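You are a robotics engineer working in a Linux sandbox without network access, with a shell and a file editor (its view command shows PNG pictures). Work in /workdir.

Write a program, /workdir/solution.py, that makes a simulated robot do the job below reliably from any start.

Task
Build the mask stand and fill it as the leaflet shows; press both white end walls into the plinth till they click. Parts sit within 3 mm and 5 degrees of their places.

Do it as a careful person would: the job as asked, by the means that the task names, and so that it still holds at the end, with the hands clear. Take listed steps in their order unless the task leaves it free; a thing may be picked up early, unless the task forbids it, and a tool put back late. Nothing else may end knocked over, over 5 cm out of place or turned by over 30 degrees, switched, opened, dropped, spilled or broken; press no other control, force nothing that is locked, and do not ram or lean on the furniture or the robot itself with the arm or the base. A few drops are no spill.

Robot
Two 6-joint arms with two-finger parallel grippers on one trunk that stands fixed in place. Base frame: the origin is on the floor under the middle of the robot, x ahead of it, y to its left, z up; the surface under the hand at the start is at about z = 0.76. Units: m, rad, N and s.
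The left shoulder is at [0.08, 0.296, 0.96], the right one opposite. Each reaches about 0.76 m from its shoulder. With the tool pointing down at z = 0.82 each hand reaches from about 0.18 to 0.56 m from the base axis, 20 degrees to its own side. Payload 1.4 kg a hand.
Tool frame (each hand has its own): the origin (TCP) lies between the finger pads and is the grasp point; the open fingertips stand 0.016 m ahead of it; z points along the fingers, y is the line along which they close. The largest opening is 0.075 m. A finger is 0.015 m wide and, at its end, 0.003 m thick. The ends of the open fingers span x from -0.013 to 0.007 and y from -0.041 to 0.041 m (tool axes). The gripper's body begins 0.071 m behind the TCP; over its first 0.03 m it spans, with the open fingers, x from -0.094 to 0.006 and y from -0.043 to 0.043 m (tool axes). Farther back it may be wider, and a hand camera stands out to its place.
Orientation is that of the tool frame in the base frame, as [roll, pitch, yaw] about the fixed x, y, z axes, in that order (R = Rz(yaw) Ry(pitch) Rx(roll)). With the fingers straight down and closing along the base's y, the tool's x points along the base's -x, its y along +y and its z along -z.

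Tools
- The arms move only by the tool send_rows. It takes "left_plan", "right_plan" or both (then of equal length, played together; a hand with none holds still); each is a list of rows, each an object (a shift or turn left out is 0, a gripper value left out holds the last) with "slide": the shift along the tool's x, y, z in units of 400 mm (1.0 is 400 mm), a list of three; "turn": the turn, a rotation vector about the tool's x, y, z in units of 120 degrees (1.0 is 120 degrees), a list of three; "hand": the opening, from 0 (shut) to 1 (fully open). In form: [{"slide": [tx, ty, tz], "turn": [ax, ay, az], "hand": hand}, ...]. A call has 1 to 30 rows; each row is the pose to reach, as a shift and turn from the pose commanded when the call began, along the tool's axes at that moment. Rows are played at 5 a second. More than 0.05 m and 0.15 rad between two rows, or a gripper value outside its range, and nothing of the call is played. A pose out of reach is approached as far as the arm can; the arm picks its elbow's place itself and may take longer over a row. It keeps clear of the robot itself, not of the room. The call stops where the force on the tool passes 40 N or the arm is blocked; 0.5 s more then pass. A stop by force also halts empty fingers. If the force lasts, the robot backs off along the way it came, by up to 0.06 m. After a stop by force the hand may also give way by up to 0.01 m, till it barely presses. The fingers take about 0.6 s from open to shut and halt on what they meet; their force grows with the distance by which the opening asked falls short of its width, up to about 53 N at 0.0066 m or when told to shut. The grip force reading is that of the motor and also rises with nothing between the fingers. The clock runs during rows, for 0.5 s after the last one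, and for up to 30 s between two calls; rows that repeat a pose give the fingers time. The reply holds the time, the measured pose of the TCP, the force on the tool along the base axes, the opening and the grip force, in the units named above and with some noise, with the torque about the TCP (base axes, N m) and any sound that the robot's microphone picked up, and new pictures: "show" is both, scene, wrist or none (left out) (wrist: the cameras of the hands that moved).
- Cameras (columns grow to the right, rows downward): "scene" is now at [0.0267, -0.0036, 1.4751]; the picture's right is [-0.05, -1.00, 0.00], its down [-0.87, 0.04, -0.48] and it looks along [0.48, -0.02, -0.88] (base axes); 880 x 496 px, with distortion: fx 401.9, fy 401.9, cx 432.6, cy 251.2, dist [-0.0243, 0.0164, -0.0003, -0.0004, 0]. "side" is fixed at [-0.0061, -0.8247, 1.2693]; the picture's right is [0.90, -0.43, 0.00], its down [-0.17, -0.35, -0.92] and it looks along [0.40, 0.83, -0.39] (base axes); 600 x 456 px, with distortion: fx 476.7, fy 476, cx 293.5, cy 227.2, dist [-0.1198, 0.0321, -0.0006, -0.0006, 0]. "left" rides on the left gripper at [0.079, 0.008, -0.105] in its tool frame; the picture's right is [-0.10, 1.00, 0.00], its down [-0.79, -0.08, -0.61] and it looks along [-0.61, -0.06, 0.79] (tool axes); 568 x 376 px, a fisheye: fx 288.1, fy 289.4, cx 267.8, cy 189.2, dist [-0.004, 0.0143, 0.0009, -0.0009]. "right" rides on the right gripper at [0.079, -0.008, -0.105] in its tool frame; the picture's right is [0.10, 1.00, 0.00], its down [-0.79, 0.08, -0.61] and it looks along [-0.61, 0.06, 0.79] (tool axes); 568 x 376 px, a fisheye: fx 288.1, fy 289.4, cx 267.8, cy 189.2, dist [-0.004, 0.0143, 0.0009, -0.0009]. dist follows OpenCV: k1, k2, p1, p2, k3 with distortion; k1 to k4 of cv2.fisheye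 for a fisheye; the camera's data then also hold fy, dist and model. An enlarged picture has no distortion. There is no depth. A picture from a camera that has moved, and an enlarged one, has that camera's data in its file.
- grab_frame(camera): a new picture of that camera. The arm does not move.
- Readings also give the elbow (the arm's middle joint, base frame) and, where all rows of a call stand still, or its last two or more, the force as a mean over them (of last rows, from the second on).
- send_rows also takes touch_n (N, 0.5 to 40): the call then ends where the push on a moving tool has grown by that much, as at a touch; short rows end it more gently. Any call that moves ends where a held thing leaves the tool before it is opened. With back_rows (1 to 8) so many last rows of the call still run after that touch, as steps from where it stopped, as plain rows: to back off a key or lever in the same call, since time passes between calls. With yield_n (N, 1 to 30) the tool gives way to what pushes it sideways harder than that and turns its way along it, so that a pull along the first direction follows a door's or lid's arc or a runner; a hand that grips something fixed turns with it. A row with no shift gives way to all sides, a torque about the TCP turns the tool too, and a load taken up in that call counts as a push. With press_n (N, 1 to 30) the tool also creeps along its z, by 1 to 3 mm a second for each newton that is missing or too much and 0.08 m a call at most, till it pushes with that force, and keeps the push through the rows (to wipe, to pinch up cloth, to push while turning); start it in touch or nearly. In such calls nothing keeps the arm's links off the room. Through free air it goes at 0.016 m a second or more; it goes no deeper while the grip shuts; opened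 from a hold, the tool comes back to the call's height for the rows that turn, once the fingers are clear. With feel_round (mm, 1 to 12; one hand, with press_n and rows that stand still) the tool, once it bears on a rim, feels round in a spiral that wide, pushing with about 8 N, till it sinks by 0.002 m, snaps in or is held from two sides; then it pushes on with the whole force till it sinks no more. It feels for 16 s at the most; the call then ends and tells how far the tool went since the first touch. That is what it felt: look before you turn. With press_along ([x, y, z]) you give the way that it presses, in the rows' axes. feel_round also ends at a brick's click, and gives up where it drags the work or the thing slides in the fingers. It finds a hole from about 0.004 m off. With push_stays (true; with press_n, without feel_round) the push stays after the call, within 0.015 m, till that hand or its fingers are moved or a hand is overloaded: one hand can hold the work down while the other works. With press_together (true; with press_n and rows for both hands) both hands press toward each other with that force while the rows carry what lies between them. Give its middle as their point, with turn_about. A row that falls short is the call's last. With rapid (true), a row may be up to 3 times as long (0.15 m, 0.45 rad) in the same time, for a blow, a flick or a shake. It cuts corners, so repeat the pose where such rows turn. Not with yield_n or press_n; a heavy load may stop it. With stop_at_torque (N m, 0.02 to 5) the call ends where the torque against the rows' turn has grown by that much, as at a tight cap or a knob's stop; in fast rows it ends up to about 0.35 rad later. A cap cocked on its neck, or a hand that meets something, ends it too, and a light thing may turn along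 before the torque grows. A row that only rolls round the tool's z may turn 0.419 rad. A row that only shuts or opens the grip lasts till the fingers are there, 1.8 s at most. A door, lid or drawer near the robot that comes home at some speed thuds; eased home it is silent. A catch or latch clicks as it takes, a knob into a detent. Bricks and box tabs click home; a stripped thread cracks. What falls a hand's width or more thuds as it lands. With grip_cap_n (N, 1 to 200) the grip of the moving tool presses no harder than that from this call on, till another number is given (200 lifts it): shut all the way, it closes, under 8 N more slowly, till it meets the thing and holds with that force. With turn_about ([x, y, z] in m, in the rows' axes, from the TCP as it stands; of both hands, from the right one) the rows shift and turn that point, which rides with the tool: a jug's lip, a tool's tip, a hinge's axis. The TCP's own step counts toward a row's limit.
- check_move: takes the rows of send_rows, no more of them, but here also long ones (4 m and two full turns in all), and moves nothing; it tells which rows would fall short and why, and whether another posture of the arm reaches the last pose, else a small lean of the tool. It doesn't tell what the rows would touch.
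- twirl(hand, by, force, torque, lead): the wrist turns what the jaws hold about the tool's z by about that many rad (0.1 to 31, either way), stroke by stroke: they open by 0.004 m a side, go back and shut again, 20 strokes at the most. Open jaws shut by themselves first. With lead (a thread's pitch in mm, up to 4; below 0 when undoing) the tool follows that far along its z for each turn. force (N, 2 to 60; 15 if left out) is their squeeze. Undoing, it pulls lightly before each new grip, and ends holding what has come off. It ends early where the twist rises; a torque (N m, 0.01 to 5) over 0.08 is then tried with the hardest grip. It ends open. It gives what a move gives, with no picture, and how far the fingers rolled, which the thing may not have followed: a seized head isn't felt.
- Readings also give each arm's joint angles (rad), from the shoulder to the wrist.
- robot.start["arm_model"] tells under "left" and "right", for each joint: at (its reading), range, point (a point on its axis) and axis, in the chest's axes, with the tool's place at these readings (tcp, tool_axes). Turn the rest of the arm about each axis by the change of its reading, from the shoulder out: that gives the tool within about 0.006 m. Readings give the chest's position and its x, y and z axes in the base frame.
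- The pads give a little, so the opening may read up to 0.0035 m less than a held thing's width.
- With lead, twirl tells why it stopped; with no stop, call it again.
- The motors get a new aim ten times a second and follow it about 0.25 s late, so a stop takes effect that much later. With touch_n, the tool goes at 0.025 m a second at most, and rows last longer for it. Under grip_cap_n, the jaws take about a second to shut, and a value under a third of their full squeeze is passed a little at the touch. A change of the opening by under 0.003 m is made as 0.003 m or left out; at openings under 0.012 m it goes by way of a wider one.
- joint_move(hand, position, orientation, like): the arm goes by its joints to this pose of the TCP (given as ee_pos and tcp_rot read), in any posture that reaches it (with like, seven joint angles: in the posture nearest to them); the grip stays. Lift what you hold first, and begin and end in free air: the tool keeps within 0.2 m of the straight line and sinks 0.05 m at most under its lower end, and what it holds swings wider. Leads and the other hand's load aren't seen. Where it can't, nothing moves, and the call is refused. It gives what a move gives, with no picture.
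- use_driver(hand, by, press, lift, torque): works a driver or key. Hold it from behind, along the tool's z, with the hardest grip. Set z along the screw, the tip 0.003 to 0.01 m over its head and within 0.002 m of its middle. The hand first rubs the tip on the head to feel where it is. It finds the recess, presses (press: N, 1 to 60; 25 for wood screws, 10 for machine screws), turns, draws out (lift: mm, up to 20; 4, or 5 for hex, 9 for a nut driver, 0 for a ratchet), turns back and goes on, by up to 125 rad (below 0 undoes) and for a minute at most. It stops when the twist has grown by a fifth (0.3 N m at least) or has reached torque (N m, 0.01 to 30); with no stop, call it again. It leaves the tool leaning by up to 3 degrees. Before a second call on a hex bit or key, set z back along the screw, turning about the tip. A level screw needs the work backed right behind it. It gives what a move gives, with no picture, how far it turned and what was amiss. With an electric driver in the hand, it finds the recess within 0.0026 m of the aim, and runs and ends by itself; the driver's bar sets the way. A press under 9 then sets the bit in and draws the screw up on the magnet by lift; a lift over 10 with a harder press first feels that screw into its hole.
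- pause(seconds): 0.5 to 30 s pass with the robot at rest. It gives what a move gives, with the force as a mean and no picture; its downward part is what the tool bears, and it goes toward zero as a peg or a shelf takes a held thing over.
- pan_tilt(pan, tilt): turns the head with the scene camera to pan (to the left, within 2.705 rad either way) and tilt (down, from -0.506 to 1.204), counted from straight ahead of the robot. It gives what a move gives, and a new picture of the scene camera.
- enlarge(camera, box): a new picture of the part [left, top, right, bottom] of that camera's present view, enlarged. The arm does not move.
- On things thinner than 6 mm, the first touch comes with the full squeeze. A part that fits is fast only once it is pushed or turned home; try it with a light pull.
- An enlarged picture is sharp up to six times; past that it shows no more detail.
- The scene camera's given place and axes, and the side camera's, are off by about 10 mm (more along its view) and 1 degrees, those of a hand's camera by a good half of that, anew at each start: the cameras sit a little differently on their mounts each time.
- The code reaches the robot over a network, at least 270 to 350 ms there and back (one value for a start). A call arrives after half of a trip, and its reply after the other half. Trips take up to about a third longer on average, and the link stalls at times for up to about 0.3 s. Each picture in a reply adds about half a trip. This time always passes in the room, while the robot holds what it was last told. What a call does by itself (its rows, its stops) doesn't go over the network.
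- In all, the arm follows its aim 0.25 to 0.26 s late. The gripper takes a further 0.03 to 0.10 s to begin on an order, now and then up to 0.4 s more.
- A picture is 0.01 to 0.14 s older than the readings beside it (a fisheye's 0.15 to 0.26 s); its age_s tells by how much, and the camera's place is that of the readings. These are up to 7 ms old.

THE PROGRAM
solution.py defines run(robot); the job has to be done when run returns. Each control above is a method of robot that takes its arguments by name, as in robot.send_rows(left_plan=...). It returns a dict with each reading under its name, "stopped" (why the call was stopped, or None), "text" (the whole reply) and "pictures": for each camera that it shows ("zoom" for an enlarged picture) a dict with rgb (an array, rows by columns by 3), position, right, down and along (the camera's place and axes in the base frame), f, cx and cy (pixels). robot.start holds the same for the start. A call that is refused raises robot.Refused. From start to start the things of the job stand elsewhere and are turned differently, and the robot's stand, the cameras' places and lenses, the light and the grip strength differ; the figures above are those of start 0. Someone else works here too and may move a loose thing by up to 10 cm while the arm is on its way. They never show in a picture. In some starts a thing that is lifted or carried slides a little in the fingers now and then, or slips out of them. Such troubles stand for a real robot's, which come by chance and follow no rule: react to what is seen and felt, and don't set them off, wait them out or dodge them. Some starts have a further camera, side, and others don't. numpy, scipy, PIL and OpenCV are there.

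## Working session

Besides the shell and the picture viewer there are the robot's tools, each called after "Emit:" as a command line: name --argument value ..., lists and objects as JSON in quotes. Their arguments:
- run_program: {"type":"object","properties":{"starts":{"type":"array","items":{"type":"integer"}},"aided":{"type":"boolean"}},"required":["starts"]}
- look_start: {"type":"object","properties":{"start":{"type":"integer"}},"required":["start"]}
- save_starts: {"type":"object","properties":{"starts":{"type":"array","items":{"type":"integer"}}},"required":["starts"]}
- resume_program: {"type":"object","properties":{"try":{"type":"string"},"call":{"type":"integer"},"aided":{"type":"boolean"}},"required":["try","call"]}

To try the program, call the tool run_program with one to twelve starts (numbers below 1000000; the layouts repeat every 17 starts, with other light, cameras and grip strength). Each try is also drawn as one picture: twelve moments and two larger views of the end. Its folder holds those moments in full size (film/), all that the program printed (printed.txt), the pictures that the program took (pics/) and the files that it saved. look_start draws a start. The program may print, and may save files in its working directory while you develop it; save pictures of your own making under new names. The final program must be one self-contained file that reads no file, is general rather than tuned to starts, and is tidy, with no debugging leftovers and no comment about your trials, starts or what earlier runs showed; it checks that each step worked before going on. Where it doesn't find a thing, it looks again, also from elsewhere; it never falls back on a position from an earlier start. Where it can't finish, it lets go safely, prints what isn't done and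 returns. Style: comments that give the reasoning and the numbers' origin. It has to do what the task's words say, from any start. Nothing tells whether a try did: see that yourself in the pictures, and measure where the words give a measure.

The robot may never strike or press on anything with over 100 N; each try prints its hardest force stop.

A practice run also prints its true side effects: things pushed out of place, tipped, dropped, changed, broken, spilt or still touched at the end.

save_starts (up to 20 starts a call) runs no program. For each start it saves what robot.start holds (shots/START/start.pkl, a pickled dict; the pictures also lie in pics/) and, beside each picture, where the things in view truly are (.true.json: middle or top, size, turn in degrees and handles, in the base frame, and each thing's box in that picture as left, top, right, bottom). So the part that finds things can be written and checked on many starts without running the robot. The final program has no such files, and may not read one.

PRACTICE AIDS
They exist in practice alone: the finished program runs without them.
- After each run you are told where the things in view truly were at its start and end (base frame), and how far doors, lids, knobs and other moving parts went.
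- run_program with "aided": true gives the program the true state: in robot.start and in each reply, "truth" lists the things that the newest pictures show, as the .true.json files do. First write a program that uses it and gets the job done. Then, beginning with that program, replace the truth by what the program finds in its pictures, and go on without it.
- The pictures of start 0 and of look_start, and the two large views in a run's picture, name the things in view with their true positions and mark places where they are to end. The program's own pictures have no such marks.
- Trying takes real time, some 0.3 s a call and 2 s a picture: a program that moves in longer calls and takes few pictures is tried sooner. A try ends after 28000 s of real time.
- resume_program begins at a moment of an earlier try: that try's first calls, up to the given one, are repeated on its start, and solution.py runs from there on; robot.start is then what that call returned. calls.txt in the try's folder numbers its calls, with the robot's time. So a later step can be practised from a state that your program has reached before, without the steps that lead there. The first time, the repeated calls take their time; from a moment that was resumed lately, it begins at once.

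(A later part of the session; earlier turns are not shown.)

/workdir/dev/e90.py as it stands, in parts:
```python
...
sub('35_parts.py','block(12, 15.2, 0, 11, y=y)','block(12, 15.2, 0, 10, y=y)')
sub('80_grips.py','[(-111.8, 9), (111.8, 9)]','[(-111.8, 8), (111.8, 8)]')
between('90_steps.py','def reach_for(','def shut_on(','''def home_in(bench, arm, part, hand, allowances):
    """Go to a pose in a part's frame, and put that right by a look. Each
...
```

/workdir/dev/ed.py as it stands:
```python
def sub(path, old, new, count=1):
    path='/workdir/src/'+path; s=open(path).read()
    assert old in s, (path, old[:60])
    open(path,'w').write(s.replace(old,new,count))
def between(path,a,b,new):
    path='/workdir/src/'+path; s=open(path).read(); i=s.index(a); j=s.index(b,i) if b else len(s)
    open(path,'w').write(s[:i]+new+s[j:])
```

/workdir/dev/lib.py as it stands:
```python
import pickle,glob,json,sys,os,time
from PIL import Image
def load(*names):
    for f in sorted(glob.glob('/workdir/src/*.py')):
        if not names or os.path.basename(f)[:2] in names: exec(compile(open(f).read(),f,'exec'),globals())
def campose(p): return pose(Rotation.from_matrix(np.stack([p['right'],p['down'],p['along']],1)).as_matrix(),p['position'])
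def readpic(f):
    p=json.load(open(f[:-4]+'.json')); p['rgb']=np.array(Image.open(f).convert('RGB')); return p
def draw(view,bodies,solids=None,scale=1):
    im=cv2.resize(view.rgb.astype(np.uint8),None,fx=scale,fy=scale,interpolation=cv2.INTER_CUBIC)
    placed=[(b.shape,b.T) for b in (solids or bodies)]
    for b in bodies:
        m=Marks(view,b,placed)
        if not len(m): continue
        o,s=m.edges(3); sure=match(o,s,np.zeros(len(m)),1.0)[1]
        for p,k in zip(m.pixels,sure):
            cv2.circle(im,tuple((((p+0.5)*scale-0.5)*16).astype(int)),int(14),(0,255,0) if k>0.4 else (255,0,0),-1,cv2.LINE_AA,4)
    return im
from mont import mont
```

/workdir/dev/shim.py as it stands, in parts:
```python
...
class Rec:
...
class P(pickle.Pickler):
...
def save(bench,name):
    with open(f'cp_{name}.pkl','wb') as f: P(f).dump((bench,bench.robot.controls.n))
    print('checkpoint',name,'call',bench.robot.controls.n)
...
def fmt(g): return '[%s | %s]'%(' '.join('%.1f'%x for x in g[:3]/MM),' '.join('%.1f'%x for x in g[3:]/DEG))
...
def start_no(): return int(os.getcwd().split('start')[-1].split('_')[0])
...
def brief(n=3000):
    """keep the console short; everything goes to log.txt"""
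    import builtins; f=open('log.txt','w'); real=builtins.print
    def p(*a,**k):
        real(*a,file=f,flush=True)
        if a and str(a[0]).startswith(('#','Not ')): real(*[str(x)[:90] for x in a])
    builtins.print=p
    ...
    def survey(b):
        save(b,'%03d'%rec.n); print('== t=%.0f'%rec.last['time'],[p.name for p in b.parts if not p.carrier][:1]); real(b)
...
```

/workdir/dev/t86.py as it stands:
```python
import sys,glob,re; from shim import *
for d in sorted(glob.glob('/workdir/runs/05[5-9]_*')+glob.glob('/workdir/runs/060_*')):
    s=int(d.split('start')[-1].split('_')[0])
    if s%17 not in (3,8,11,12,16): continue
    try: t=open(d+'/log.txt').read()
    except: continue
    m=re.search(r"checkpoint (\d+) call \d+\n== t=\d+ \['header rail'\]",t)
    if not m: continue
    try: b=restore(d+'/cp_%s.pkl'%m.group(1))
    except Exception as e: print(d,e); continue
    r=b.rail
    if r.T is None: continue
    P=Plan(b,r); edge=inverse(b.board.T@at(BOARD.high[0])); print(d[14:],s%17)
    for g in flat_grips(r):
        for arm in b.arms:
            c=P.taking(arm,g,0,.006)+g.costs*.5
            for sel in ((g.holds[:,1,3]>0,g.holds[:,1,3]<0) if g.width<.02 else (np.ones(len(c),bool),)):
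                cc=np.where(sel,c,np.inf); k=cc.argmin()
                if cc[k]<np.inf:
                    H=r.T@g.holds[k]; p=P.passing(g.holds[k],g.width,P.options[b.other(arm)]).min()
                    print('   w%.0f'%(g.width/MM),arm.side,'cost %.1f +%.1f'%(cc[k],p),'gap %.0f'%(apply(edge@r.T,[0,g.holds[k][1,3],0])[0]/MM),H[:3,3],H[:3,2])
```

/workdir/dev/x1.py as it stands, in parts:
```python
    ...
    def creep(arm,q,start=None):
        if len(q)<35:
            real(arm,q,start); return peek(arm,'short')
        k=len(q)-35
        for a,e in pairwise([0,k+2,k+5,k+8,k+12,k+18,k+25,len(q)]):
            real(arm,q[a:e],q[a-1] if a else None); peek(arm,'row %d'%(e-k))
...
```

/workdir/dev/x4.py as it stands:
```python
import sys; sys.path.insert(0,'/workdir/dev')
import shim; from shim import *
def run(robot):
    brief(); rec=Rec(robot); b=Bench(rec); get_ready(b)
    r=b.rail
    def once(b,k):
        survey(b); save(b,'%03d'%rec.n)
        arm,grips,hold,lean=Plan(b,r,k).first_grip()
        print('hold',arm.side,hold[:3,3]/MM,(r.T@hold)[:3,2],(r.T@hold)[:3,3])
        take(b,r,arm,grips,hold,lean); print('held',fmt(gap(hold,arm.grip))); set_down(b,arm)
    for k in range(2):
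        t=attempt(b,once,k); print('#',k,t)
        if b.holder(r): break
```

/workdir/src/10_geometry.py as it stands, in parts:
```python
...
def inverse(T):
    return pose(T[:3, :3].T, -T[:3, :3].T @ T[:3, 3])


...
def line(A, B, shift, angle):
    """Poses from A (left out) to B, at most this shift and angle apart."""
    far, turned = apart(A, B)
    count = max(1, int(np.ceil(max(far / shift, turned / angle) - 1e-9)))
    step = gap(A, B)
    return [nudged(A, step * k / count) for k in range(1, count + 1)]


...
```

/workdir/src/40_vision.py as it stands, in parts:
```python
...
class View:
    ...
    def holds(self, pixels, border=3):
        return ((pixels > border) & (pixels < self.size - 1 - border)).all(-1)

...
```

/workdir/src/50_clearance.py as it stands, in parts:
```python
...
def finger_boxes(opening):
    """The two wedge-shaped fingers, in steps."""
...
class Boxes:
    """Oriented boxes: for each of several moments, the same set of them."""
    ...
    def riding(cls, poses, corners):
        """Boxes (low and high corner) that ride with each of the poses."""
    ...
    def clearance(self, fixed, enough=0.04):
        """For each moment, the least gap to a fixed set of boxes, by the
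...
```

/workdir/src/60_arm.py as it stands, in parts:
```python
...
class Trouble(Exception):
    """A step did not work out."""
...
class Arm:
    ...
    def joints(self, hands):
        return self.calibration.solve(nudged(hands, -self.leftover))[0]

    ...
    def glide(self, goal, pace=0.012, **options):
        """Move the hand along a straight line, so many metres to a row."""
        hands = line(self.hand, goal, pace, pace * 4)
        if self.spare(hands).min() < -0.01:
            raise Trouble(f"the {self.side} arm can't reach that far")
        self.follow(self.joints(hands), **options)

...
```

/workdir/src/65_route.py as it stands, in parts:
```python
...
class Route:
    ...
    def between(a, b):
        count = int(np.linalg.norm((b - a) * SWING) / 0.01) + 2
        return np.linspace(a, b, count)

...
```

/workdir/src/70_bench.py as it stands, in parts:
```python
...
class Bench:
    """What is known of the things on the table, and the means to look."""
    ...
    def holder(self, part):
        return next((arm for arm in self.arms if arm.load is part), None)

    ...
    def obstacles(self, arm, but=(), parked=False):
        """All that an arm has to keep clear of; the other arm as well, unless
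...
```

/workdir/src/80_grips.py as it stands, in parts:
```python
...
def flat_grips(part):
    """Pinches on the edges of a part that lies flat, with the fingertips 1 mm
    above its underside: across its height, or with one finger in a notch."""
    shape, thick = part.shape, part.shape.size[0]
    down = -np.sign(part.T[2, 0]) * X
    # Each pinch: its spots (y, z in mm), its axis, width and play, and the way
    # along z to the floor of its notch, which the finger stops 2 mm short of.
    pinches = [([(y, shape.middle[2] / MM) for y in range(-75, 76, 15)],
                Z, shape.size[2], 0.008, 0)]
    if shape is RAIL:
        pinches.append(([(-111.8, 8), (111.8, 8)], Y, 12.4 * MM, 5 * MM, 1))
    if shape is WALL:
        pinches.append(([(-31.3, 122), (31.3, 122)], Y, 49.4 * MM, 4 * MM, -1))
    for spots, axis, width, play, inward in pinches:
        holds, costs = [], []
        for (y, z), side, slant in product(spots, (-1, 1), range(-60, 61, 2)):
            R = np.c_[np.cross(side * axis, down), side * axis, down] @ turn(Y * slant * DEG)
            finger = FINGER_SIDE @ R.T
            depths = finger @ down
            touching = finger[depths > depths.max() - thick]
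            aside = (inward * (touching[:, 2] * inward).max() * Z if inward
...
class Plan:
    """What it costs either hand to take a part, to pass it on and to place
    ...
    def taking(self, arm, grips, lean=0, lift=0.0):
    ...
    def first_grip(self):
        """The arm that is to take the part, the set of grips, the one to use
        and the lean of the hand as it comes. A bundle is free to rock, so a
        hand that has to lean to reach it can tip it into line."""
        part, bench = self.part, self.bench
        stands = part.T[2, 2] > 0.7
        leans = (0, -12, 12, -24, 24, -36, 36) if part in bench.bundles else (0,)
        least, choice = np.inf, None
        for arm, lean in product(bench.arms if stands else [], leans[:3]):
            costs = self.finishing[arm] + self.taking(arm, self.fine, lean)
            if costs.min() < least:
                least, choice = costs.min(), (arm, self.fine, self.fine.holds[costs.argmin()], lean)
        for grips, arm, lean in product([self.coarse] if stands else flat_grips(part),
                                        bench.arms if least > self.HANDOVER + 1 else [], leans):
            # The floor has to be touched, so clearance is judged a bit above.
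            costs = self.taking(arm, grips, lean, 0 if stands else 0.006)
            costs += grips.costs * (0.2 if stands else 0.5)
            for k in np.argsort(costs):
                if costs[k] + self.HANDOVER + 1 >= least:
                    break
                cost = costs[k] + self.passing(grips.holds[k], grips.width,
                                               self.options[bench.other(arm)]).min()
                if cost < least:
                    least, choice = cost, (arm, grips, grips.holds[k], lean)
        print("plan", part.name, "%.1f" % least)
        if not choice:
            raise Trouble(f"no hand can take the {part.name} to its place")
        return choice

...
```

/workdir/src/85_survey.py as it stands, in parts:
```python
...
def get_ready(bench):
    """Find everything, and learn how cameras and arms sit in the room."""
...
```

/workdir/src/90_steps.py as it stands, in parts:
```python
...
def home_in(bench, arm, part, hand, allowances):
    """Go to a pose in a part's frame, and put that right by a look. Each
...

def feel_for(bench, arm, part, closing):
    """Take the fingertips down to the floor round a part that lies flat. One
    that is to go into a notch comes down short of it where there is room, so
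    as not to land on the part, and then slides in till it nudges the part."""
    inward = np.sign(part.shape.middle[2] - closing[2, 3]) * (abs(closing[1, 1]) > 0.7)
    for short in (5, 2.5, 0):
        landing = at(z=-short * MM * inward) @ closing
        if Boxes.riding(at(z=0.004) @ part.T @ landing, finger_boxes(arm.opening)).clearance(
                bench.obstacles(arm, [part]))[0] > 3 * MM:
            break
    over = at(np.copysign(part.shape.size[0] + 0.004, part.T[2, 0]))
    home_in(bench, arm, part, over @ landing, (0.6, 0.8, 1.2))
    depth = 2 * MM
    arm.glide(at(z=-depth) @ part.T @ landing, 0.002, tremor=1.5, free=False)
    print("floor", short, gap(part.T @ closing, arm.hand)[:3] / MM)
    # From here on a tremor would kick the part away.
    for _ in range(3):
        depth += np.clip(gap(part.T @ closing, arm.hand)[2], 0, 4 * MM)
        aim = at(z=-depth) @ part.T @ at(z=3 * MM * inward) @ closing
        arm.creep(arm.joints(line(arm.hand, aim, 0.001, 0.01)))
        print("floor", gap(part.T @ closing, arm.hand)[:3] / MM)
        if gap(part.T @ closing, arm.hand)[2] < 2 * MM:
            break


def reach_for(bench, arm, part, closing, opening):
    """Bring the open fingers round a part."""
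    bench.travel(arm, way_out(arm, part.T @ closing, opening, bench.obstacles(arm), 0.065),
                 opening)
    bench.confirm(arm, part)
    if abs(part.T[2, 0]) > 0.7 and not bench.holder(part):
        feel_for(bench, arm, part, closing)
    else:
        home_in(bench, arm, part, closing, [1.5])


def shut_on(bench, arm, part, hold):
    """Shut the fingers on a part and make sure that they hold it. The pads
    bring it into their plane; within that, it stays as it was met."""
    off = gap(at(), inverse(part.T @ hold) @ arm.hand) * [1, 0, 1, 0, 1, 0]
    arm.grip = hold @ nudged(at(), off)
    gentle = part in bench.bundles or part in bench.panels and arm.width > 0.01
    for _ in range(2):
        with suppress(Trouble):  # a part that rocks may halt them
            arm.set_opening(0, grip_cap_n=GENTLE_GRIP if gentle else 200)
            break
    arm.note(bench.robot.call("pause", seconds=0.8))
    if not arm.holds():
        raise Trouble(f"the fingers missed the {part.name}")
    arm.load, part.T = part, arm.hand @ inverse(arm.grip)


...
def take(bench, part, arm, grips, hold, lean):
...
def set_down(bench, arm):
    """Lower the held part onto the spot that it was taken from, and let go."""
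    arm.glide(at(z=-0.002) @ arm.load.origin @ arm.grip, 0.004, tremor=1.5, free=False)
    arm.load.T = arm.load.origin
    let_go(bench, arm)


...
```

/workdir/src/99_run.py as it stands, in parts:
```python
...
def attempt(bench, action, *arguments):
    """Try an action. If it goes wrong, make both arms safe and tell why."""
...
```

View /workdir/v/a.png

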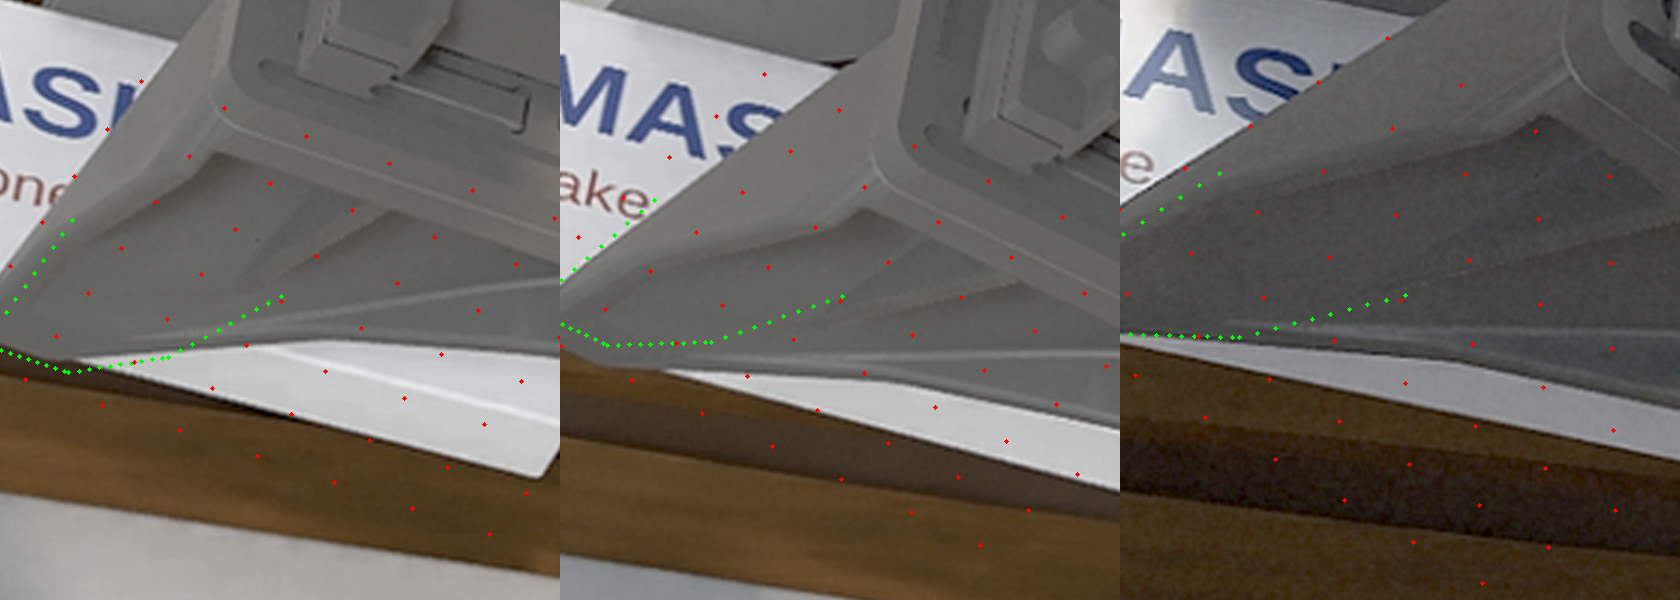

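```bash
cd /workdir/dev; cat > e91.py <<'EOF'
from ed import *
sub('80_grips.py','''    # along z to the floor of its notch, which the finger stops 2 mm short of.
''','''    # along z to the floor of its notch. A finger meets that floor 5 mm sooner
    # than its outline suggests, so the spots are 7 mm short of it.
''')
sub('80_grips.py','[(-111.8, 8), (111.8, 8)]','[(-111.8, 3), (111.8, 3)]')
sub('80_grips.py','[(-31.3, 122), (31.3, 122)]','[(-31.3, 127), (31.3, 127)]')
sub('80_grips.py','''            # The floor has to be touched, so clearance is judged a bit above.
            costs = self.taking(arm, grips, lean, 0 if stands else 0.006)''','''            # The floor has to be touched, and the board's edge may have to be;
            # so clearance is judged at about the height of that edge.
            costs = self.taking(arm, grips, lean, 0 if stands else 0.009)''')
between('90_steps.py','def feel_for(','def reach_for(','''def feel_for(bench, arm, part, closing):
    """Take the fingertips down to the floor round a part that lies flat. One
    that is to go into a notch comes down as far short of it as the room allows,
    so as not to land on the part, and then slides in till it shoves the part.
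    Where there was too little room, that makes some for the next attempt."""
    inward = np.sign(part.shape.middle[2] - closing[2, 3]) * (abs(closing[1, 1]) > 0.7)
    for short in (5, 2.5, 0, -2.5, -5):
        landing = at(z=-short * MM * inward) @ closing
        if Boxes.riding(at(z=0.004) @ part.T @ landing, finger_boxes(arm.opening)).clearance(
                bench.obstacles(arm, [part]))[0] > MM:
            break
    over = at(np.copysign(part.shape.size[0] + 0.004, part.T[2, 0]))
    home_in(bench, arm, part, over @ landing, (0.6, 0.8, 1.2))

    def height():
        return gap(part.T @ closing, arm.hand)[2]

    depth = 2 * MM
    arm.glide(at(z=-depth) @ part.T @ landing, 0.002, tremor=1.5, free=False)
    print("floor", short, gap(part.T @ closing, arm.hand)[:3] / MM)
    # From here on a tremor would kick the part away.
    for _ in range(3):
        depth += np.clip(height(), 0, 4 * MM)
        aim = at(z=-depth) @ part.T @ at(z=8 * MM * inward) @ landing
        arm.creep(arm.joints(line(arm.hand, aim, 0.001, 0.01)))
        print("floor", gap(part.T @ closing, arm.hand)[:3] / MM)
        if height() < 2 * MM:
            break
    beyond = inward * (inverse(part.T) @ arm.hand - closing)[2, 3] - 2 * MM
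    part.T = part.T @ at(z=inward * max(beyond, 0))
    if height() > 4.5 * MM:
        raise Trouble(f"the fingers don't get down beside the {part.name}")


''')
EOF
python3 e91.py; sed -i 's/range(2):/range(3):/' x4.py; cp x4.py ../solution.py; sed -i 's/0,.006)/0,.009)/' t86.py; python3 t86.py; cat ../src/65_route.py
```

```text
055_start173 3
   w44 right cost 2.1 +5.3 gap 15 [ 0.62 -0.07  0.78] [ 0.08  0.58 -0.81]
   w12 left cost 2.2 +3.1 gap 25 [0.6  0.04 0.78] [ 0.46 -0.04 -0.88]
   w12 right cost 4.4 +3.0 gap 6 [ 0.57 -0.18  0.78] [ 0.74 -0.07 -0.67]
055_start178 8
   w12 right cost 4.0 +3.4 gap 4 [ 0.62 -0.38  0.78] [ 0.51 -0.04 -0.86]
055_start181 11
   w12 right cost 2.1 +4.1 gap 37 [ 0.7  -0.33  0.78] [ 0.68  0.2  -0.71]
055_start182 12
   w12 right cost 1.8 +3.1 gap 26 [ 0.6  -0.11  0.78] [ 0.44 -0.05 -0.9 ]
   w12 right cost 3.6 +3.1 gap 6 [ 0.58 -0.34  0.78] [ 0.31 -0.04 -0.95]
055_start186 16
   w44 right cost 0.8 +3.7 gap 20 [ 0.56 -0.14  0.78] [ 0.03  0.16 -0.99]
   w12 right cost 3.3 +2.9 gap 2 [ 0.51 -0.24  0.78] [ 0.25 -0.05 -0.97]
060_start203 16
   w44 right cost 0.8 +3.7 gap 20 [ 0.57 -0.14  0.78] [ 0.04  0.2  -0.98]
   w12 left cost 2.1 +3.1 gap 37 [ 0.55 -0.02  0.78] [ 0.53 -0.09 -0.84]
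   w12 right cost 1.9 +2.9 gap 37 [ 0.55 -0.02  0.78] [ 0.5  -0.09 -0.86]
   w12 right cost 3.7 +2.9 gap 3 [ 0.52 -0.24  0.78] [ 0.25 -0.05 -0.97]
060_start207 3
   w44 right cost 3.0 +3.6 gap 13 [ 0.62 -0.09  0.78] [ 0.08  0.78 -0.62]
   w12 left cost 2.0 +3.1 gap 24 [0.6  0.04 0.78] [ 0.48 -0.05 -0.88]
   w12 right cost 4.0 +3.0 gap 6 [ 0.58 -0.18  0.78] [ 0.38 -0.04 -0.92]
060_start212 8
   w12 right cost 3.6 +3.4 gap 4 [ 0.61 -0.38  0.78] [ 0.51 -0.05 -0.86]
060_start215 11
   w12 right cost 2.1 +4.0 gap 37 [ 0.7  -0.3   0.78] [ 0.69  0.18 -0.7 ]
060_start216 12
   w44 right cost 2.4 +5.5 gap 21 [ 0.61 -0.17  0.78] [ 0.07  0.78 -0.62]
   w12 right cost 1.8 +3.0 gap 27 [ 0.59 -0.11  0.78] [ 0.47 -0.05 -0.88]
   w12 right cost 3.6 +3.0 gap 5 [ 0.57 -0.33  0.78] [ 0.31 -0.04 -0.95]


# ------------------------------------------------------------------ routes

SWING = np.array([0.5, 0.5, 0.4, 0.25, 0.2, 0.12])  # tool's metres per rad


class Route:
    """A way for an arm from where it is to a pose of its hand: the shortest
    one through random postures that keeps clear, checked lazily."""

    # Fast moves stray by up to 10 mm and slow ones by half of that.
    MARGINS = (25 * MM, 14 * MM)

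    def __init__(self, arm, other, goal, obstacles, opening):
        self.arm, self.goal = arm, goal
        self.obstacles, self.opening = obstacles, opening
        self.guarded = other.boxes(other.hand, other.opening, as_read=True)
        self.ends = np.vstack([arm.q, arm.joints([goal])])
        if arm.chain.spare(self.ends)[1] < -0.01:
            raise Trouble(f"the {arm.side} arm can't reach that far")
        self.end_room = self.room(self.ends)
        self.rng = np.random.default_rng(0)
        for self.margin in self.MARGINS:
            self.corners = self.search()
            if self.corners is not None:
                return
        raise Trouble(f"the {arm.side} arm finds no clear way")

    def room(self, q):
        """For each posture, the gap to all obstacles, and the gap between the
        arms as the robot's guard sees it."""
        arm = self.arm
        hands = arm.calibration.hands(q)
        boxes = [arm.boxes(hands, self.opening)]
        if arm.load:
            boxes.append(Boxes.riding(hands @ inverse(arm.grip),
                                      arm.load.shape.bounds))
        return np.c_[Boxes.join(boxes).clearance(self.obstacles),
                     arm.boxes(hands, self.opening, as_read=True).clearance(self.guarded)]

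    def clear(self, q):
        """The ends may be close to things; from there on the gap has to grow."""
        away = np.linalg.norm((q[:, None] - self.ends) * SWING, axis=2, keepdims=True)
        needed = (self.end_room - 0.25 * abs(self.end_room) - MM + 0.1 * away).min(1)
        return (self.room(q) >= np.minimum(needed, (self.margin, 5 * MM))).all(1)

    @staticmethod
    def between(a, b):
        count = int(np.linalg.norm((b - a) * SWING) / 0.01) + 2
        return np.linspace(a, b, count)

    def exits(self):
        """Postures on straight lines from both ends, to get out of narrows."""
        hands = []
        for T in (self.arm.hand, self.goal):
            across = unit(T[:3, 1] * [1, 1, 0])
            ways = [Z] + [unit(rotated(across, Z, np.array(k * 90 * DEG)) + rise * Z)
                          for k in range(4) for rise in (0, 1)]
            hands += [shifted(T, far * way) for way in ways for far in (0.035, 0.07, 0.11)]
        return self.arm.joints(hands)

    def postures(self, spread, count=200):
        """Poses above the straight way, and postures scattered round them."""
        arm, start, (first, last) = self.arm, self.arm.hand, self.ends
        shares = np.clip(self.rng.uniform(-0.5, 1.5, count), 0, 1)
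        lifts = self.rng.uniform(0, 0.2, count)
        step = gap(start, self.goal)
        q = arm.joints([shifted(nudged(start, share * step), lift * Z)
                        for share, lift in zip(shares, lifts)])
        lost = arm.chain.spare(q) < -0.5
        q[lost] = first + np.outer(shares[lost], last - first)
        q += self.rng.normal(0, spread, q.shape) / np.maximum(SWING, 0.4)
        return np.clip(q, *(arm.chain.limits + [0.06, -0.06]).T)

    def passable(self, a, b):
        return self.clear(self.between(a, b)).all()

    def search(self):
        if self.passable(*self.ends):
            return self.ends
        nodes, checked = self.ends, {}
        for spread in (0, 0.01, 0.04, 0.1, 0.2):
            more = self.postures(spread) if spread else self.exits()
            more = more[self.arm.chain.spare(more) > 0.05]
            nodes = np.vstack([nodes, more[self.clear(more)][:70]])
            lengths = np.linalg.norm((nodes[:, None] - nodes) * SWING, axis=2)
            near = lengths.argsort(1).argsort(1) <= 12
            lengths *= near | near.T
            for _ in range(300):
                for leg, good in checked.items():
                    lengths[leg] *= good
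                before = shortest_path(lengths, indices=0, return_predecessors=True)[1]
                way = [1]
                while way[0] > 0:
                    way.insert(0, before[way[0]])
                if way[0] < 0:
                    break
                legs = list(zip(way, way[1:]))
                for a, b in legs:
                    if (a, b) not in checked:
                        checked[a, b] = checked[b, a] = self.passable(nodes[a], nodes[b])
                if all(checked[leg] for leg in legs):
                    return self.shortened(nodes[way])
        return None

    def shortened(self, corners):
        if len(corners) <= 2:
            return corners
        k = next((k for k in range(len(corners) - 1, 1, -1)
                  if self.passable(corners[0], corners[k])), 1)
        return np.vstack([corners[:1], self.shortened(corners[k:])])

    def rows(self, pace):
        """Joint angles row by row: slow at the corners and where it is tight."""
        rows = []
        for a, b in zip(self.corners, self.corners[1:]):
            q = self.between(a, b)
            gone = np.linalg.norm((q - a) * SWING, axis=1)
            ramp = np.sqrt(0.02 * (np.minimum(gone, gone[-1] - gone) + 0.003))
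            tight = np.maximum(1.5 * (self.room(q)[:, 0] - 7 * MM), 0.007)
            speed = np.minimum(np.minimum(ramp, tight), pace)
            time = np.r_[0, np.cumsum(np.diff(gone) / np.minimum(speed[1:], speed[:-1]))]
            ticks = np.linspace(0, time[-1], int(time[-1]) + 2)[1:]
            rows.append(a + np.outer(np.interp(ticks, time, np.linspace(0, 1, len(q))), b - a))
        return np.vstack(rows)
```

```bash
cd /workdir/dev; cat > x4.py <<'EOF'
import sys; sys.path.insert(0,'/workdir/dev')
import shim; from shim import *
def run(robot):
    brief(); rec=Rec(robot); b=Bench(rec); get_ready(b)
    r=b.rail; real=lib.flat_grips
    def narrow(part):
        for g in real(part):
            if g.width<.02:
                k=(part.T@g.holds)[:,1,3]<part.T[1,3]; yield g._replace(holds=g.holds[k],costs=g.costs[k])
    if start_no()%17==8: lib.flat_grips=narrow
    def once(b,k):
        survey(b); save(b,'%03d'%rec.n)
        arm,grips,hold,lean=Plan(b,r,k).first_grip()
        print('hold',arm.side,hold[:3,3]/MM,(r.T@hold)[:3,2],(r.T@hold)[:3,3])
        take(b,r,arm,grips,hold,lean); print('held',fmt(gap(hold,arm.grip))); set_down(b,arm)
    for k in range(3):
        t=attempt(b,once,k); print('#',k,t)
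        if b.holder(r): break
EOF
cp x4.py ../solution.py
```

```text
(no output)
```

Emit:
run_program --starts '[1997,2014,2031,1992,1984,2001,1983,2000]'

```text
start 1997: the program ran to its end; ended at 308 s after 92 calls; force stops 0; side effects: none; picture: runs/067_start1997/film.png
truly, at the start (base frame, m): green panel middle [0.35, 0.167, 0.794], turned -90.0 degrees; orange panel middle [0.405, 0.167, 0.8], turned -90.0 degrees; blue panel middle [0.46, 0.167, 0.806], turned -90.0 degrees; yellow mask bundle middle [0.54, 0.211, 0.813], turned -91.0 degrees; blue mask bundle middle [0.609, 0.068, 0.817], turned -106.0 degrees; header rail middle [0.653, -0.268, 0.766], turned 87.0 degrees; grooved end wall middle [0.405, -0.26, 0.836], turned -90.0 degrees; grooved end wall middle [0.405, -0.345, 0.836], turned -90.0 degrees; mask stand plinth middle [0.425, -0.08, 0.782], turned -90.0 degrees; grey parts board middle [0.465, -0.07, 0.773], turned -90.0 degrees; wet wipe pack middle [0.384, 0.438, 0.785], turned -40.0 degrees; travel wipe sachet middle [0.403, 0.488, 0.815], turned -78.0 degrees; wet wipe pack middle [0.552, 0.459, 0.836], turned -7.0 degrees; wet wipe pack middle [0.464, 0.509, 0.785], turned -37.0 degrees
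truly, at the end (base frame, m): green panel middle [0.35, 0.167, 0.794], turned -90.0 degrees; orange panel middle [0.405, 0.167, 0.8], turned -90.0 degrees; blue panel middle [0.46, 0.167, 0.806], turned -90.0 degrees; yellow mask bundle middle [0.54, 0.211, 0.813], turned -91.0 degrees; blue mask bundle middle [0.609, 0.068, 0.817], turned -106.0 degrees; header rail middle [0.682, -0.272, 0.766], turned 86.0 degrees; grooved end wall middle [0.405, -0.26, 0.836], turned -90.0 degrees; grooved end wall middle [0.405, -0.345, 0.836], turned -90.0 degrees; kitchen scale middle [0.69, -0.55, 0.769], turned -90.0 degrees; travel wipe sachet middle [0.403, 0.488, 0.815], turned -78.0 degrees; kitchen scale tare button middle [0.604, -0.605, 0.779], slid to -0.0 (shut 0.0, open 0.002); wet wipe pack middle [0.384, 0.438, 0.785], turned -40.0 degrees; wet wipe pack middle [0.464, 0.509, 0.785], turned -37.0 degrees; wet wipe pack middle [0.552, 0.459, 0.836], turned -7.0 degrees; mask stand leaflet middle [0.825, -0.136, 0.893], turned -91.0 degrees; travel wipe sachet middle [0.333, 0.616, 0.766], turned -126.0 degrees
truly, parts that move: kitchen scale tare button slides from 0 (shut) to 2 (open) mm: -0 at the start, -0 to -0 on the way, -0 at the end
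# 0 None
# 1 None
# 2 None

start 2014: the program ran to its end; ended at 311 s after 86 calls; force stops 0; side effects: none; picture: runs/067_start2014/film.png
truly, at the start (base frame, m): green panel middle [0.35, 0.167, 0.794], turned -90.0 degrees; orange panel middle [0.405, 0.167, 0.8], turned -90.0 degrees; blue panel middle [0.46, 0.168, 0.806], turned -90.0 degrees; yellow mask bundle middle [0.54, 0.211, 0.813], turned -91.0 degrees; blue mask bundle middle [0.609, 0.068, 0.817], turned -106.0 degrees; header rail middle [0.653, -0.268, 0.766], turned 87.0 degrees; grooved end wall middle [0.405, -0.26, 0.836], turned -90.0 degrees; grooved end wall middle [0.405, -0.345, 0.836], turned -90.0 degrees; travel wipe sachet middle [0.403, 0.488, 0.815], turned -78.0 degrees; wet wipe pack middle [0.384, 0.438, 0.785], turned -40.0 degrees; mask stand plinth middle [0.425, -0.08, 0.782], turned -90.0 degrees; grey parts board middle [0.465, -0.07, 0.773], turned -90.0 degrees; travel wipe sachet middle [0.333, 0.616, 0.766], turned -126.0 degrees; wet wipe pack middle [0.464, 0.509, 0.785], turned -37.0 degrees; travel wipe sachet middle [0.353, 0.647, 0.778], turned -114.0 degrees; wet wipe pack middle [0.552, 0.459, 0.836], turned -7.0 degrees
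truly, at the end (base frame, m): green panel middle [0.35, 0.168, 0.794], turned -90.0 degrees; orange panel middle [0.405, 0.167, 0.8], turned -90.0 degrees; blue panel middle [0.46, 0.167, 0.806], turned -90.0 degrees; yellow mask bundle middle [0.54, 0.211, 0.813], turned -91.0 degrees; blue mask bundle middle [0.609, 0.068, 0.817], turned -106.0 degrees; header rail middle [0.669, -0.267, 0.766], turned 92.0 degrees; grooved end wall middle [0.405, -0.26, 0.836], turned -90.0 degrees; grooved end wall middle [0.405, -0.345, 0.836], turned -90.0 degrees; kitchen scale middle [0.69, -0.55, 0.769], turned -90.0 degrees; travel wipe sachet middle [0.403, 0.488, 0.815], turned -78.0 degrees; kitchen scale tare button middle [0.604, -0.605, 0.779], slid to -0.0 (shut 0.0, open 0.002); wet wipe pack middle [0.384, 0.438, 0.785], turned -40.0 degrees; wet wipe pack middle [0.464, 0.509, 0.785], turned -37.0 degrees; wet wipe pack middle [0.552, 0.459, 0.836], turned -7.0 degrees; travel wipe sachet middle [0.333, 0.616, 0.766], turned -126.0 degrees; travel wipe sachet middle [0.353, 0.647, 0.778], turned -114.0 degrees
truly, parts that move: kitchen scale tare button slides from 0 (shut) to 2 (open) mm: -0 at the start, -0 to -0 on the way, -0 at the end
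# 0 the fingers don't get down beside the header rail
# 1 None
# 2 None

start 2031: the program ran to its end; ended at 308 s after 85 calls; force stops 0; side effects: none; picture: runs/067_start2031/film.png
truly, at the start (base frame, m): green panel middle [0.35, 0.167, 0.794], turned -90.0 degrees; orange panel middle [0.405, 0.167, 0.8], turned -90.0 degrees; blue panel middle [0.46, 0.167, 0.806], turned -90.0 degrees; yellow mask bundle middle [0.54, 0.211, 0.813], turned -91.0 degrees; blue mask bundle middle [0.609, 0.068, 0.817], turned -106.0 degrees; header rail middle [0.653, -0.268, 0.766], turned 87.0 degrees; grooved end wall middle [0.405, -0.26, 0.836], turned -90.0 degrees; grooved end wall middle [0.405, -0.345, 0.836], turned -90.0 degrees; travel wipe sachet middle [0.403, 0.488, 0.815], turned -78.0 degrees; mask stand plinth middle [0.425, -0.08, 0.782], turned -90.0 degrees; wet wipe pack middle [0.384, 0.438, 0.785], turned -40.0 degrees; grey parts board middle [0.465, -0.07, 0.773], turned -90.0 degrees; travel wipe sachet middle [0.333, 0.616, 0.766], turned -126.0 degrees; wet wipe pack middle [0.464, 0.509, 0.785], turned -37.0 degrees; travel wipe sachet middle [0.353, 0.647, 0.778], turned -114.0 degrees; wet wipe pack middle [0.552, 0.459, 0.836], turned -7.0 degrees
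truly, at the end (base frame, m): green panel middle [0.35, 0.167, 0.794], turned -90.0 degrees; orange panel middle [0.405, 0.167, 0.8], turned -90.0 degrees; blue panel middle [0.46, 0.167, 0.806], turned -90.0 degrees; yellow mask bundle middle [0.54, 0.211, 0.813], turned -91.0 degrees; blue mask bundle middle [0.609, 0.068, 0.817], turned -106.0 degrees; header rail middle [0.673, -0.269, 0.766], turned 91.0 degrees; grooved end wall middle [0.405, -0.26, 0.836], turned -90.0 degrees; grooved end wall middle [0.405, -0.345, 0.836], turned -90.0 degrees; kitchen scale middle [0.69, -0.55, 0.769], turned -90.0 degrees; travel wipe sachet middle [0.403, 0.488, 0.815], turned -78.0 degrees; kitchen scale tare button middle [0.604, -0.605, 0.779], slid to -0.0 (shut 0.0, open 0.002); wet wipe pack middle [0.384, 0.438, 0.785], turned -40.0 degrees; wet wipe pack middle [0.464, 0.509, 0.785], turned -37.0 degrees; wet wipe pack middle [0.552, 0.459, 0.836], turned -7.0 degrees; wet wipe pack middle [0.547, 0.598, 0.834], turned -165.0 degrees; travel wipe sachet middle [0.333, 0.616, 0.766], turned -126.0 degrees
truly, parts that move: kitchen scale tare button slides from 0 (shut) to 2 (open) mm: -0 at the start, -0 to -0 on the way, -0 at the end
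# 0 the fingers don't get down beside the header rail
# 1 None
# 2 None

start 1992: the program ran to its end; ended at 305 s after 91 calls; force stops 0; side effects: none; picture: runs/067_start1992/film.png
truly, at the start (base frame, m): green panel middle [0.3, 0.267, 0.794], turned -90.0 degrees; orange panel middle [0.355, 0.267, 0.8], turned -90.0 degrees; blue panel middle [0.41, 0.267, 0.806], turned -90.0 degrees; yellow mask bundle middle [0.495, 0.056, 0.813], turned 75.0 degrees; blue mask bundle middle [0.558, 0.324, 0.817], turned -98.0 degrees; header rail middle [0.606, -0.063, 0.766], turned 85.0 degrees; grooved end wall middle [0.355, -0.16, 0.836], turned -90.0 degrees; grooved end wall middle [0.355, -0.245, 0.836], turned -90.0 degrees; mask stand plinth middle [0.375, 0.02, 0.782], turned -90.0 degrees; grey parts board middle [0.415, 0.03, 0.773], turned -90.0 degrees; kitchen scale tare button middle [0.554, -0.505, 0.779], slid to -0.0 (shut 0.0, open 0.002); wet wipe pack middle [0.334, 0.538, 0.785], turned -40.0 degrees; travel wipe sachet middle [0.353, 0.588, 0.815], turned -78.0 degrees; wet wipe pack middle [0.502, 0.559, 0.836], turned -7.0 degrees; kitchen scale middle [0.64, -0.45, 0.769], turned -90.0 degrees; packing card middle [0.5, -0.66, 0.76], turned -86.0 degrees
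truly, at the end (base frame, m): green panel middle [0.3, 0.267, 0.794], turned -90.0 degrees; orange panel middle [0.355, 0.267, 0.8], turned -90.0 degrees; blue panel middle [0.41, 0.267, 0.806], turned -90.0 degrees; yellow mask bundle middle [0.495, 0.056, 0.813], turned 75.0 degrees; blue mask bundle middle [0.558, 0.324, 0.817], turned -98.0 degrees; header rail middle [0.61, -0.065, 0.766], turned 86.0 degrees; grooved end wall middle [0.355, -0.16, 0.836], turned -90.0 degrees; grooved end wall middle [0.355, -0.245, 0.836], turned -90.0 degrees; mask stand leaflet middle [0.744, -0.016, 0.893], turned -93.0 degrees; grey parts board middle [0.415, 0.03, 0.773], turned -90.0 degrees; travel wipe sachet middle [0.353, 0.588, 0.815], turned -78.0 degrees; wet wipe pack middle [0.334, 0.538, 0.785], turned -40.0 degrees; mask stand plinth middle [0.375, 0.02, 0.782], turned -90.0 degrees; wet wipe pack middle [0.502, 0.559, 0.836], turned -7.0 degrees; wet wipe pack middle [0.414, 0.609, 0.785], turned -37.0 degrees; wet wipe pack middle [0.592, 0.615, 0.876], turned -87.0 degrees
truly, parts that move: kitchen scale tare button slides from 0 (shut) to 2 (open) mm: -0 at the start, -0 to -0 on the way, -0 at the end
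# 0 None
# 1 None
# 2 None

start 1984: the program ran to its end; ended at 300 s after 88 calls; force stops 0; side effects: none; picture: runs/067_start1984/film.png
truly, at the start (base frame, m): green panel middle [0.3, 0.217, 0.794], turned -90.0 degrees; orange panel middle [0.355, 0.217, 0.8], turned -90.0 degrees; blue panel middle [0.41, 0.217, 0.806], turned -90.0 degrees; yellow mask bundle middle [0.612, 0.021, 0.784], turned -91.0 degrees; blue mask bundle middle [0.499, 0.218, 0.817], turned -111.0 degrees; header rail middle [0.607, -0.221, 0.766], turned 85.0 degrees; grooved end wall middle [0.355, -0.21, 0.836], turned -90.0 degrees; grooved end wall middle [0.355, -0.295, 0.836], turned -90.0 degrees; wet wipe pack middle [0.334, 0.488, 0.785], turned -40.0 degrees; travel wipe sachet middle [0.353, 0.538, 0.815], turned -78.0 degrees; mask stand plinth middle [0.375, -0.03, 0.782], turned -90.0 degrees; wet wipe pack middle [0.502, 0.509, 0.836], turned -7.0 degrees; grey parts board middle [0.415, -0.02, 0.773], turned -90.0 degrees; kitchen scale tare button middle [0.554, -0.555, 0.779], slid to -0.0 (shut 0.0, open 0.002); wet wipe pack middle [0.414, 0.559, 0.785], turned -37.0 degrees; kitchen scale middle [0.64, -0.5, 0.769], turned -90.0 degrees
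truly, at the end (base frame, m): green panel middle [0.3, 0.217, 0.794], turned -90.0 degrees; orange panel middle [0.355, 0.217, 0.8], turned -90.0 degrees; blue panel middle [0.41, 0.217, 0.806], turned -90.0 degrees; yellow mask bundle middle [0.613, 0.022, 0.781], turned -91.0 degrees; blue mask bundle middle [0.499, 0.218, 0.817], turned -111.0 degrees; header rail middle [0.623, -0.223, 0.766], turned 88.0 degrees; grooved end wall middle [0.355, -0.21, 0.836], turned -90.0 degrees; grooved end wall middle [0.355, -0.295, 0.836], turned -90.0 degrees; grey parts board middle [0.415, -0.02, 0.773], turned -90.0 degrees; mask stand leaflet middle [0.748, -0.006, 0.893], turned -91.0 degrees; mask stand plinth middle [0.375, -0.03, 0.782], turned -90.0 degrees; travel wipe sachet middle [0.353, 0.538, 0.815], turned -78.0 degrees; wet wipe pack middle [0.334, 0.488, 0.785], turned -40.0 degrees; wet wipe pack middle [0.502, 0.509, 0.836], turned -7.0 degrees; wet wipe pack middle [0.414, 0.559, 0.785], turned -37.0 degrees; wet wipe pack middle [0.592, 0.565, 0.876], turned -88.0 degrees
truly, parts that move: kitchen scale tare button slides from 0 (shut) to 2 (open) mm: -0 at the start, -0 to -0 on the way, -0 at the end
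# 0 None
# 1 None
# 2 None

start 2001: the program ran to its end; ended at 295 s after 87 calls; force stops 0; side effects: none; picture: runs/067_start2001/film.png
truly, at the start (base frame, m): green panel middle [0.3, 0.217, 0.794], turned -90.0 degrees; orange panel middle [0.355, 0.217, 0.8], turned -90.0 degrees; blue panel middle [0.41, 0.217, 0.806], turned -90.0 degrees; yellow mask bundle middle [0.612, 0.021, 0.784], turned -91.0 degrees; blue mask bundle middle [0.499, 0.218, 0.817], turned -111.0 degrees; header rail middle [0.607, -0.221, 0.766], turned 85.0 degrees; grooved end wall middle [0.355, -0.21, 0.836], turned -90.0 degrees; grooved end wall middle [0.355, -0.295, 0.836], turned -90.0 degrees; wet wipe pack middle [0.334, 0.488, 0.785], turned -40.0 degrees; travel wipe sachet middle [0.353, 0.538, 0.815], turned -78.0 degrees; mask stand plinth middle [0.375, -0.03, 0.782], turned -90.0 degrees; kitchen scale tare button middle [0.554, -0.555, 0.779], slid to -0.0 (shut 0.0, open 0.002); wet wipe pack middle [0.502, 0.509, 0.836], turned -7.0 degrees; grey parts board middle [0.415, -0.02, 0.773], turned -90.0 degrees; wet wipe pack middle [0.414, 0.559, 0.785], turned -37.0 degrees; kitchen scale middle [0.64, -0.5, 0.769], turned -90.0 degrees
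truly, at the end (base frame, m): green panel middle [0.3, 0.217, 0.794], turned -90.0 degrees; orange panel middle [0.355, 0.217, 0.8], turned -90.0 degrees; blue panel middle [0.41, 0.217, 0.806], turned -90.0 degrees; yellow mask bundle middle [0.613, 0.022, 0.776], turned -90.0 degrees; blue mask bundle middle [0.499, 0.218, 0.817], turned -111.0 degrees; header rail middle [0.628, -0.22, 0.766], turned 88.0 degrees; grooved end wall middle [0.355, -0.21, 0.836], turned -90.0 degrees; grooved end wall middle [0.355, -0.295, 0.836], turned -90.0 degrees; grey parts board middle [0.415, -0.02, 0.773], turned -90.0 degrees; mask stand leaflet middle [0.752, -0.006, 0.893], turned -90.0 degrees; mask stand plinth middle [0.375, -0.03, 0.782], turned -90.0 degrees; travel wipe sachet middle [0.353, 0.538, 0.815], turned -78.0 degrees; wet wipe pack middle [0.334, 0.488, 0.785], turned -40.0 degrees; wet wipe pack middle [0.502, 0.509, 0.836], turned -7.0 degrees; wet wipe pack middle [0.414, 0.559, 0.785], turned -37.0 degrees; wet wipe pack middle [0.497, 0.648, 0.834], turned -165.0 degrees
truly, parts that move: kitchen scale tare button slides from 0 (shut) to 2 (open) mm: -0 at the start, -0 to -0 on the way, -0 at the end
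# 0 None
# 1 None
# 2 None

start 1983: the program ran to its end; ended at 228 s after 67 calls; force stops 0; side effects: ms rail is still touched; picture: runs/067_start1983/film.png
truly, at the start (base frame, m): green panel middle [0.4, 0.167, 0.794], turned -90.0 degrees; orange panel middle [0.455, 0.167, 0.8], turned -90.0 degrees; blue panel middle [0.51, 0.167, 0.806], turned -90.0 degrees; yellow mask bundle middle [0.576, 0.219, 0.813], turned 97.0 degrees; blue mask bundle middle [0.637, 0.165, 0.817], turned -90.0 degrees; header rail middle [0.697, -0.185, 0.773], turned 106.0 degrees; grooved end wall middle [0.455, -0.26, 0.836], turned -90.0 degrees; grooved end wall middle [0.455, -0.345, 0.836], turned -90.0 degrees; mask stand plinth middle [0.475, -0.08, 0.782], turned -90.0 degrees; grey parts board middle [0.515, -0.07, 0.773], turned -90.0 degrees; wet wipe pack middle [0.434, 0.438, 0.785], turned -40.0 degrees; travel wipe sachet middle [0.453, 0.488, 0.815], turned -78.0 degrees
truly, at the end (base frame, m): green panel middle [0.4, 0.167, 0.794], turned -90.0 degrees; orange panel middle [0.455, 0.167, 0.8], turned -90.0 degrees; blue panel middle [0.51, 0.167, 0.806], turned -90.0 degrees; yellow mask bundle middle [0.576, 0.219, 0.813], turned 97.0 degrees; blue mask bundle middle [0.637, 0.165, 0.817], turned -90.0 degrees; header rail middle [0.695, -0.182, 0.789], turned 108.0 degrees; grooved end wall middle [0.455, -0.26, 0.836], turned -90.0 degrees; grooved end wall middle [0.455, -0.345, 0.836], turned -90.0 degrees; mask stand leaflet middle [0.849, -0.132, 0.893], turned -88.0 degrees; travel wipe sachet middle [0.453, 0.488, 0.815], turned -78.0 degrees; kitchen scale middle [0.74, -0.55, 0.769], turned -90.0 degrees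; wet wipe pack middle [0.434, 0.438, 0.785], turned -40.0 degrees; wet wipe pack middle [0.514, 0.509, 0.785], turned -37.0 degrees; grey parts board middle [0.515, -0.07, 0.773], turned -90.0 degrees; wet wipe pack middle [0.602, 0.459, 0.836], turned -7.0 degrees; travel wipe sachet middle [0.383, 0.616, 0.766], turned -126.0 degrees
truly, parts that move: kitchen scale tare button slides from 0 (shut) to 2 (open) mm: -0 at the start, -0 to -0 on the way, -0 at the end
# 0 None
# 1 the right arm can't reach that far

start 2000: the program ran to its end; ended at 306 s after 91 calls; force stops 0; side effects: none; picture: runs/067_start2000/film.png
truly, at the start (base frame, m): green panel middle [0.4, 0.167, 0.794], turned -90.0 degrees; orange panel middle [0.455, 0.167, 0.8], turned -90.0 degrees; blue panel middle [0.51, 0.167, 0.806], turned -90.0 degrees; yellow mask bundle middle [0.576, 0.219, 0.813], turned 97.0 degrees; blue mask bundle middle [0.637, 0.165, 0.817], turned -90.0 degrees; header rail middle [0.697, -0.185, 0.773], turned 105.0 degrees; grooved end wall middle [0.455, -0.26, 0.836], turned -90.0 degrees; grooved end wall middle [0.455, -0.345, 0.836], turned -90.0 degrees; travel wipe sachet middle [0.453, 0.488, 0.815], turned -78.0 degrees; wet wipe pack middle [0.434, 0.438, 0.785], turned -40.0 degrees; travel wipe sachet middle [0.383, 0.616, 0.766], turned -126.0 degrees; travel wipe sachet middle [0.403, 0.647, 0.778], turned -114.0 degrees; wet wipe pack middle [0.514, 0.509, 0.785], turned -37.0 degrees; wet wipe pack middle [0.602, 0.459, 0.836], turned -7.0 degrees; wet wipe pack middle [0.564, 0.606, 0.785], turned -33.0 degrees; wet wipe pack middle [0.597, 0.598, 0.834], turned -165.0 degrees
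truly, at the end (base frame, m): green panel middle [0.4, 0.167, 0.794], turned -90.0 degrees; orange panel middle [0.455, 0.167, 0.8], turned -90.0 degrees; blue panel middle [0.51, 0.167, 0.806], turned -90.0 degrees; yellow mask bundle middle [0.576, 0.219, 0.813], turned 97.0 degrees; blue mask bundle middle [0.637, 0.165, 0.817], turned -90.0 degrees; header rail middle [0.712, -0.178, 0.772], turned 108.0 degrees; grooved end wall middle [0.455, -0.26, 0.836], turned -90.0 degrees; grooved end wall middle [0.455, -0.345, 0.836], turned -90.0 degrees; grey parts board middle [0.515, -0.07, 0.773], turned -90.0 degrees; mask stand plinth middle [0.475, -0.08, 0.782], turned -90.0 degrees; mask stand leaflet middle [0.855, -0.131, 0.893], turned -86.0 degrees; travel wipe sachet middle [0.453, 0.488, 0.815], turned -78.0 degrees; wet wipe pack middle [0.434, 0.438, 0.785], turned -40.0 degrees; wet wipe pack middle [0.514, 0.509, 0.785], turned -37.0 degrees; travel wipe sachet middle [0.383, 0.616, 0.766], turned -126.0 degrees; travel wipe sachet middle [0.403, 0.647, 0.778], turned -114.0 degrees
truly, parts that move: kitchen scale tare button slides from 0 (shut) to 2 (open) mm: -0 at the start, -0 to -0 on the way, -0 at the end
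# 0 None
# 1 None
# 2 None
```

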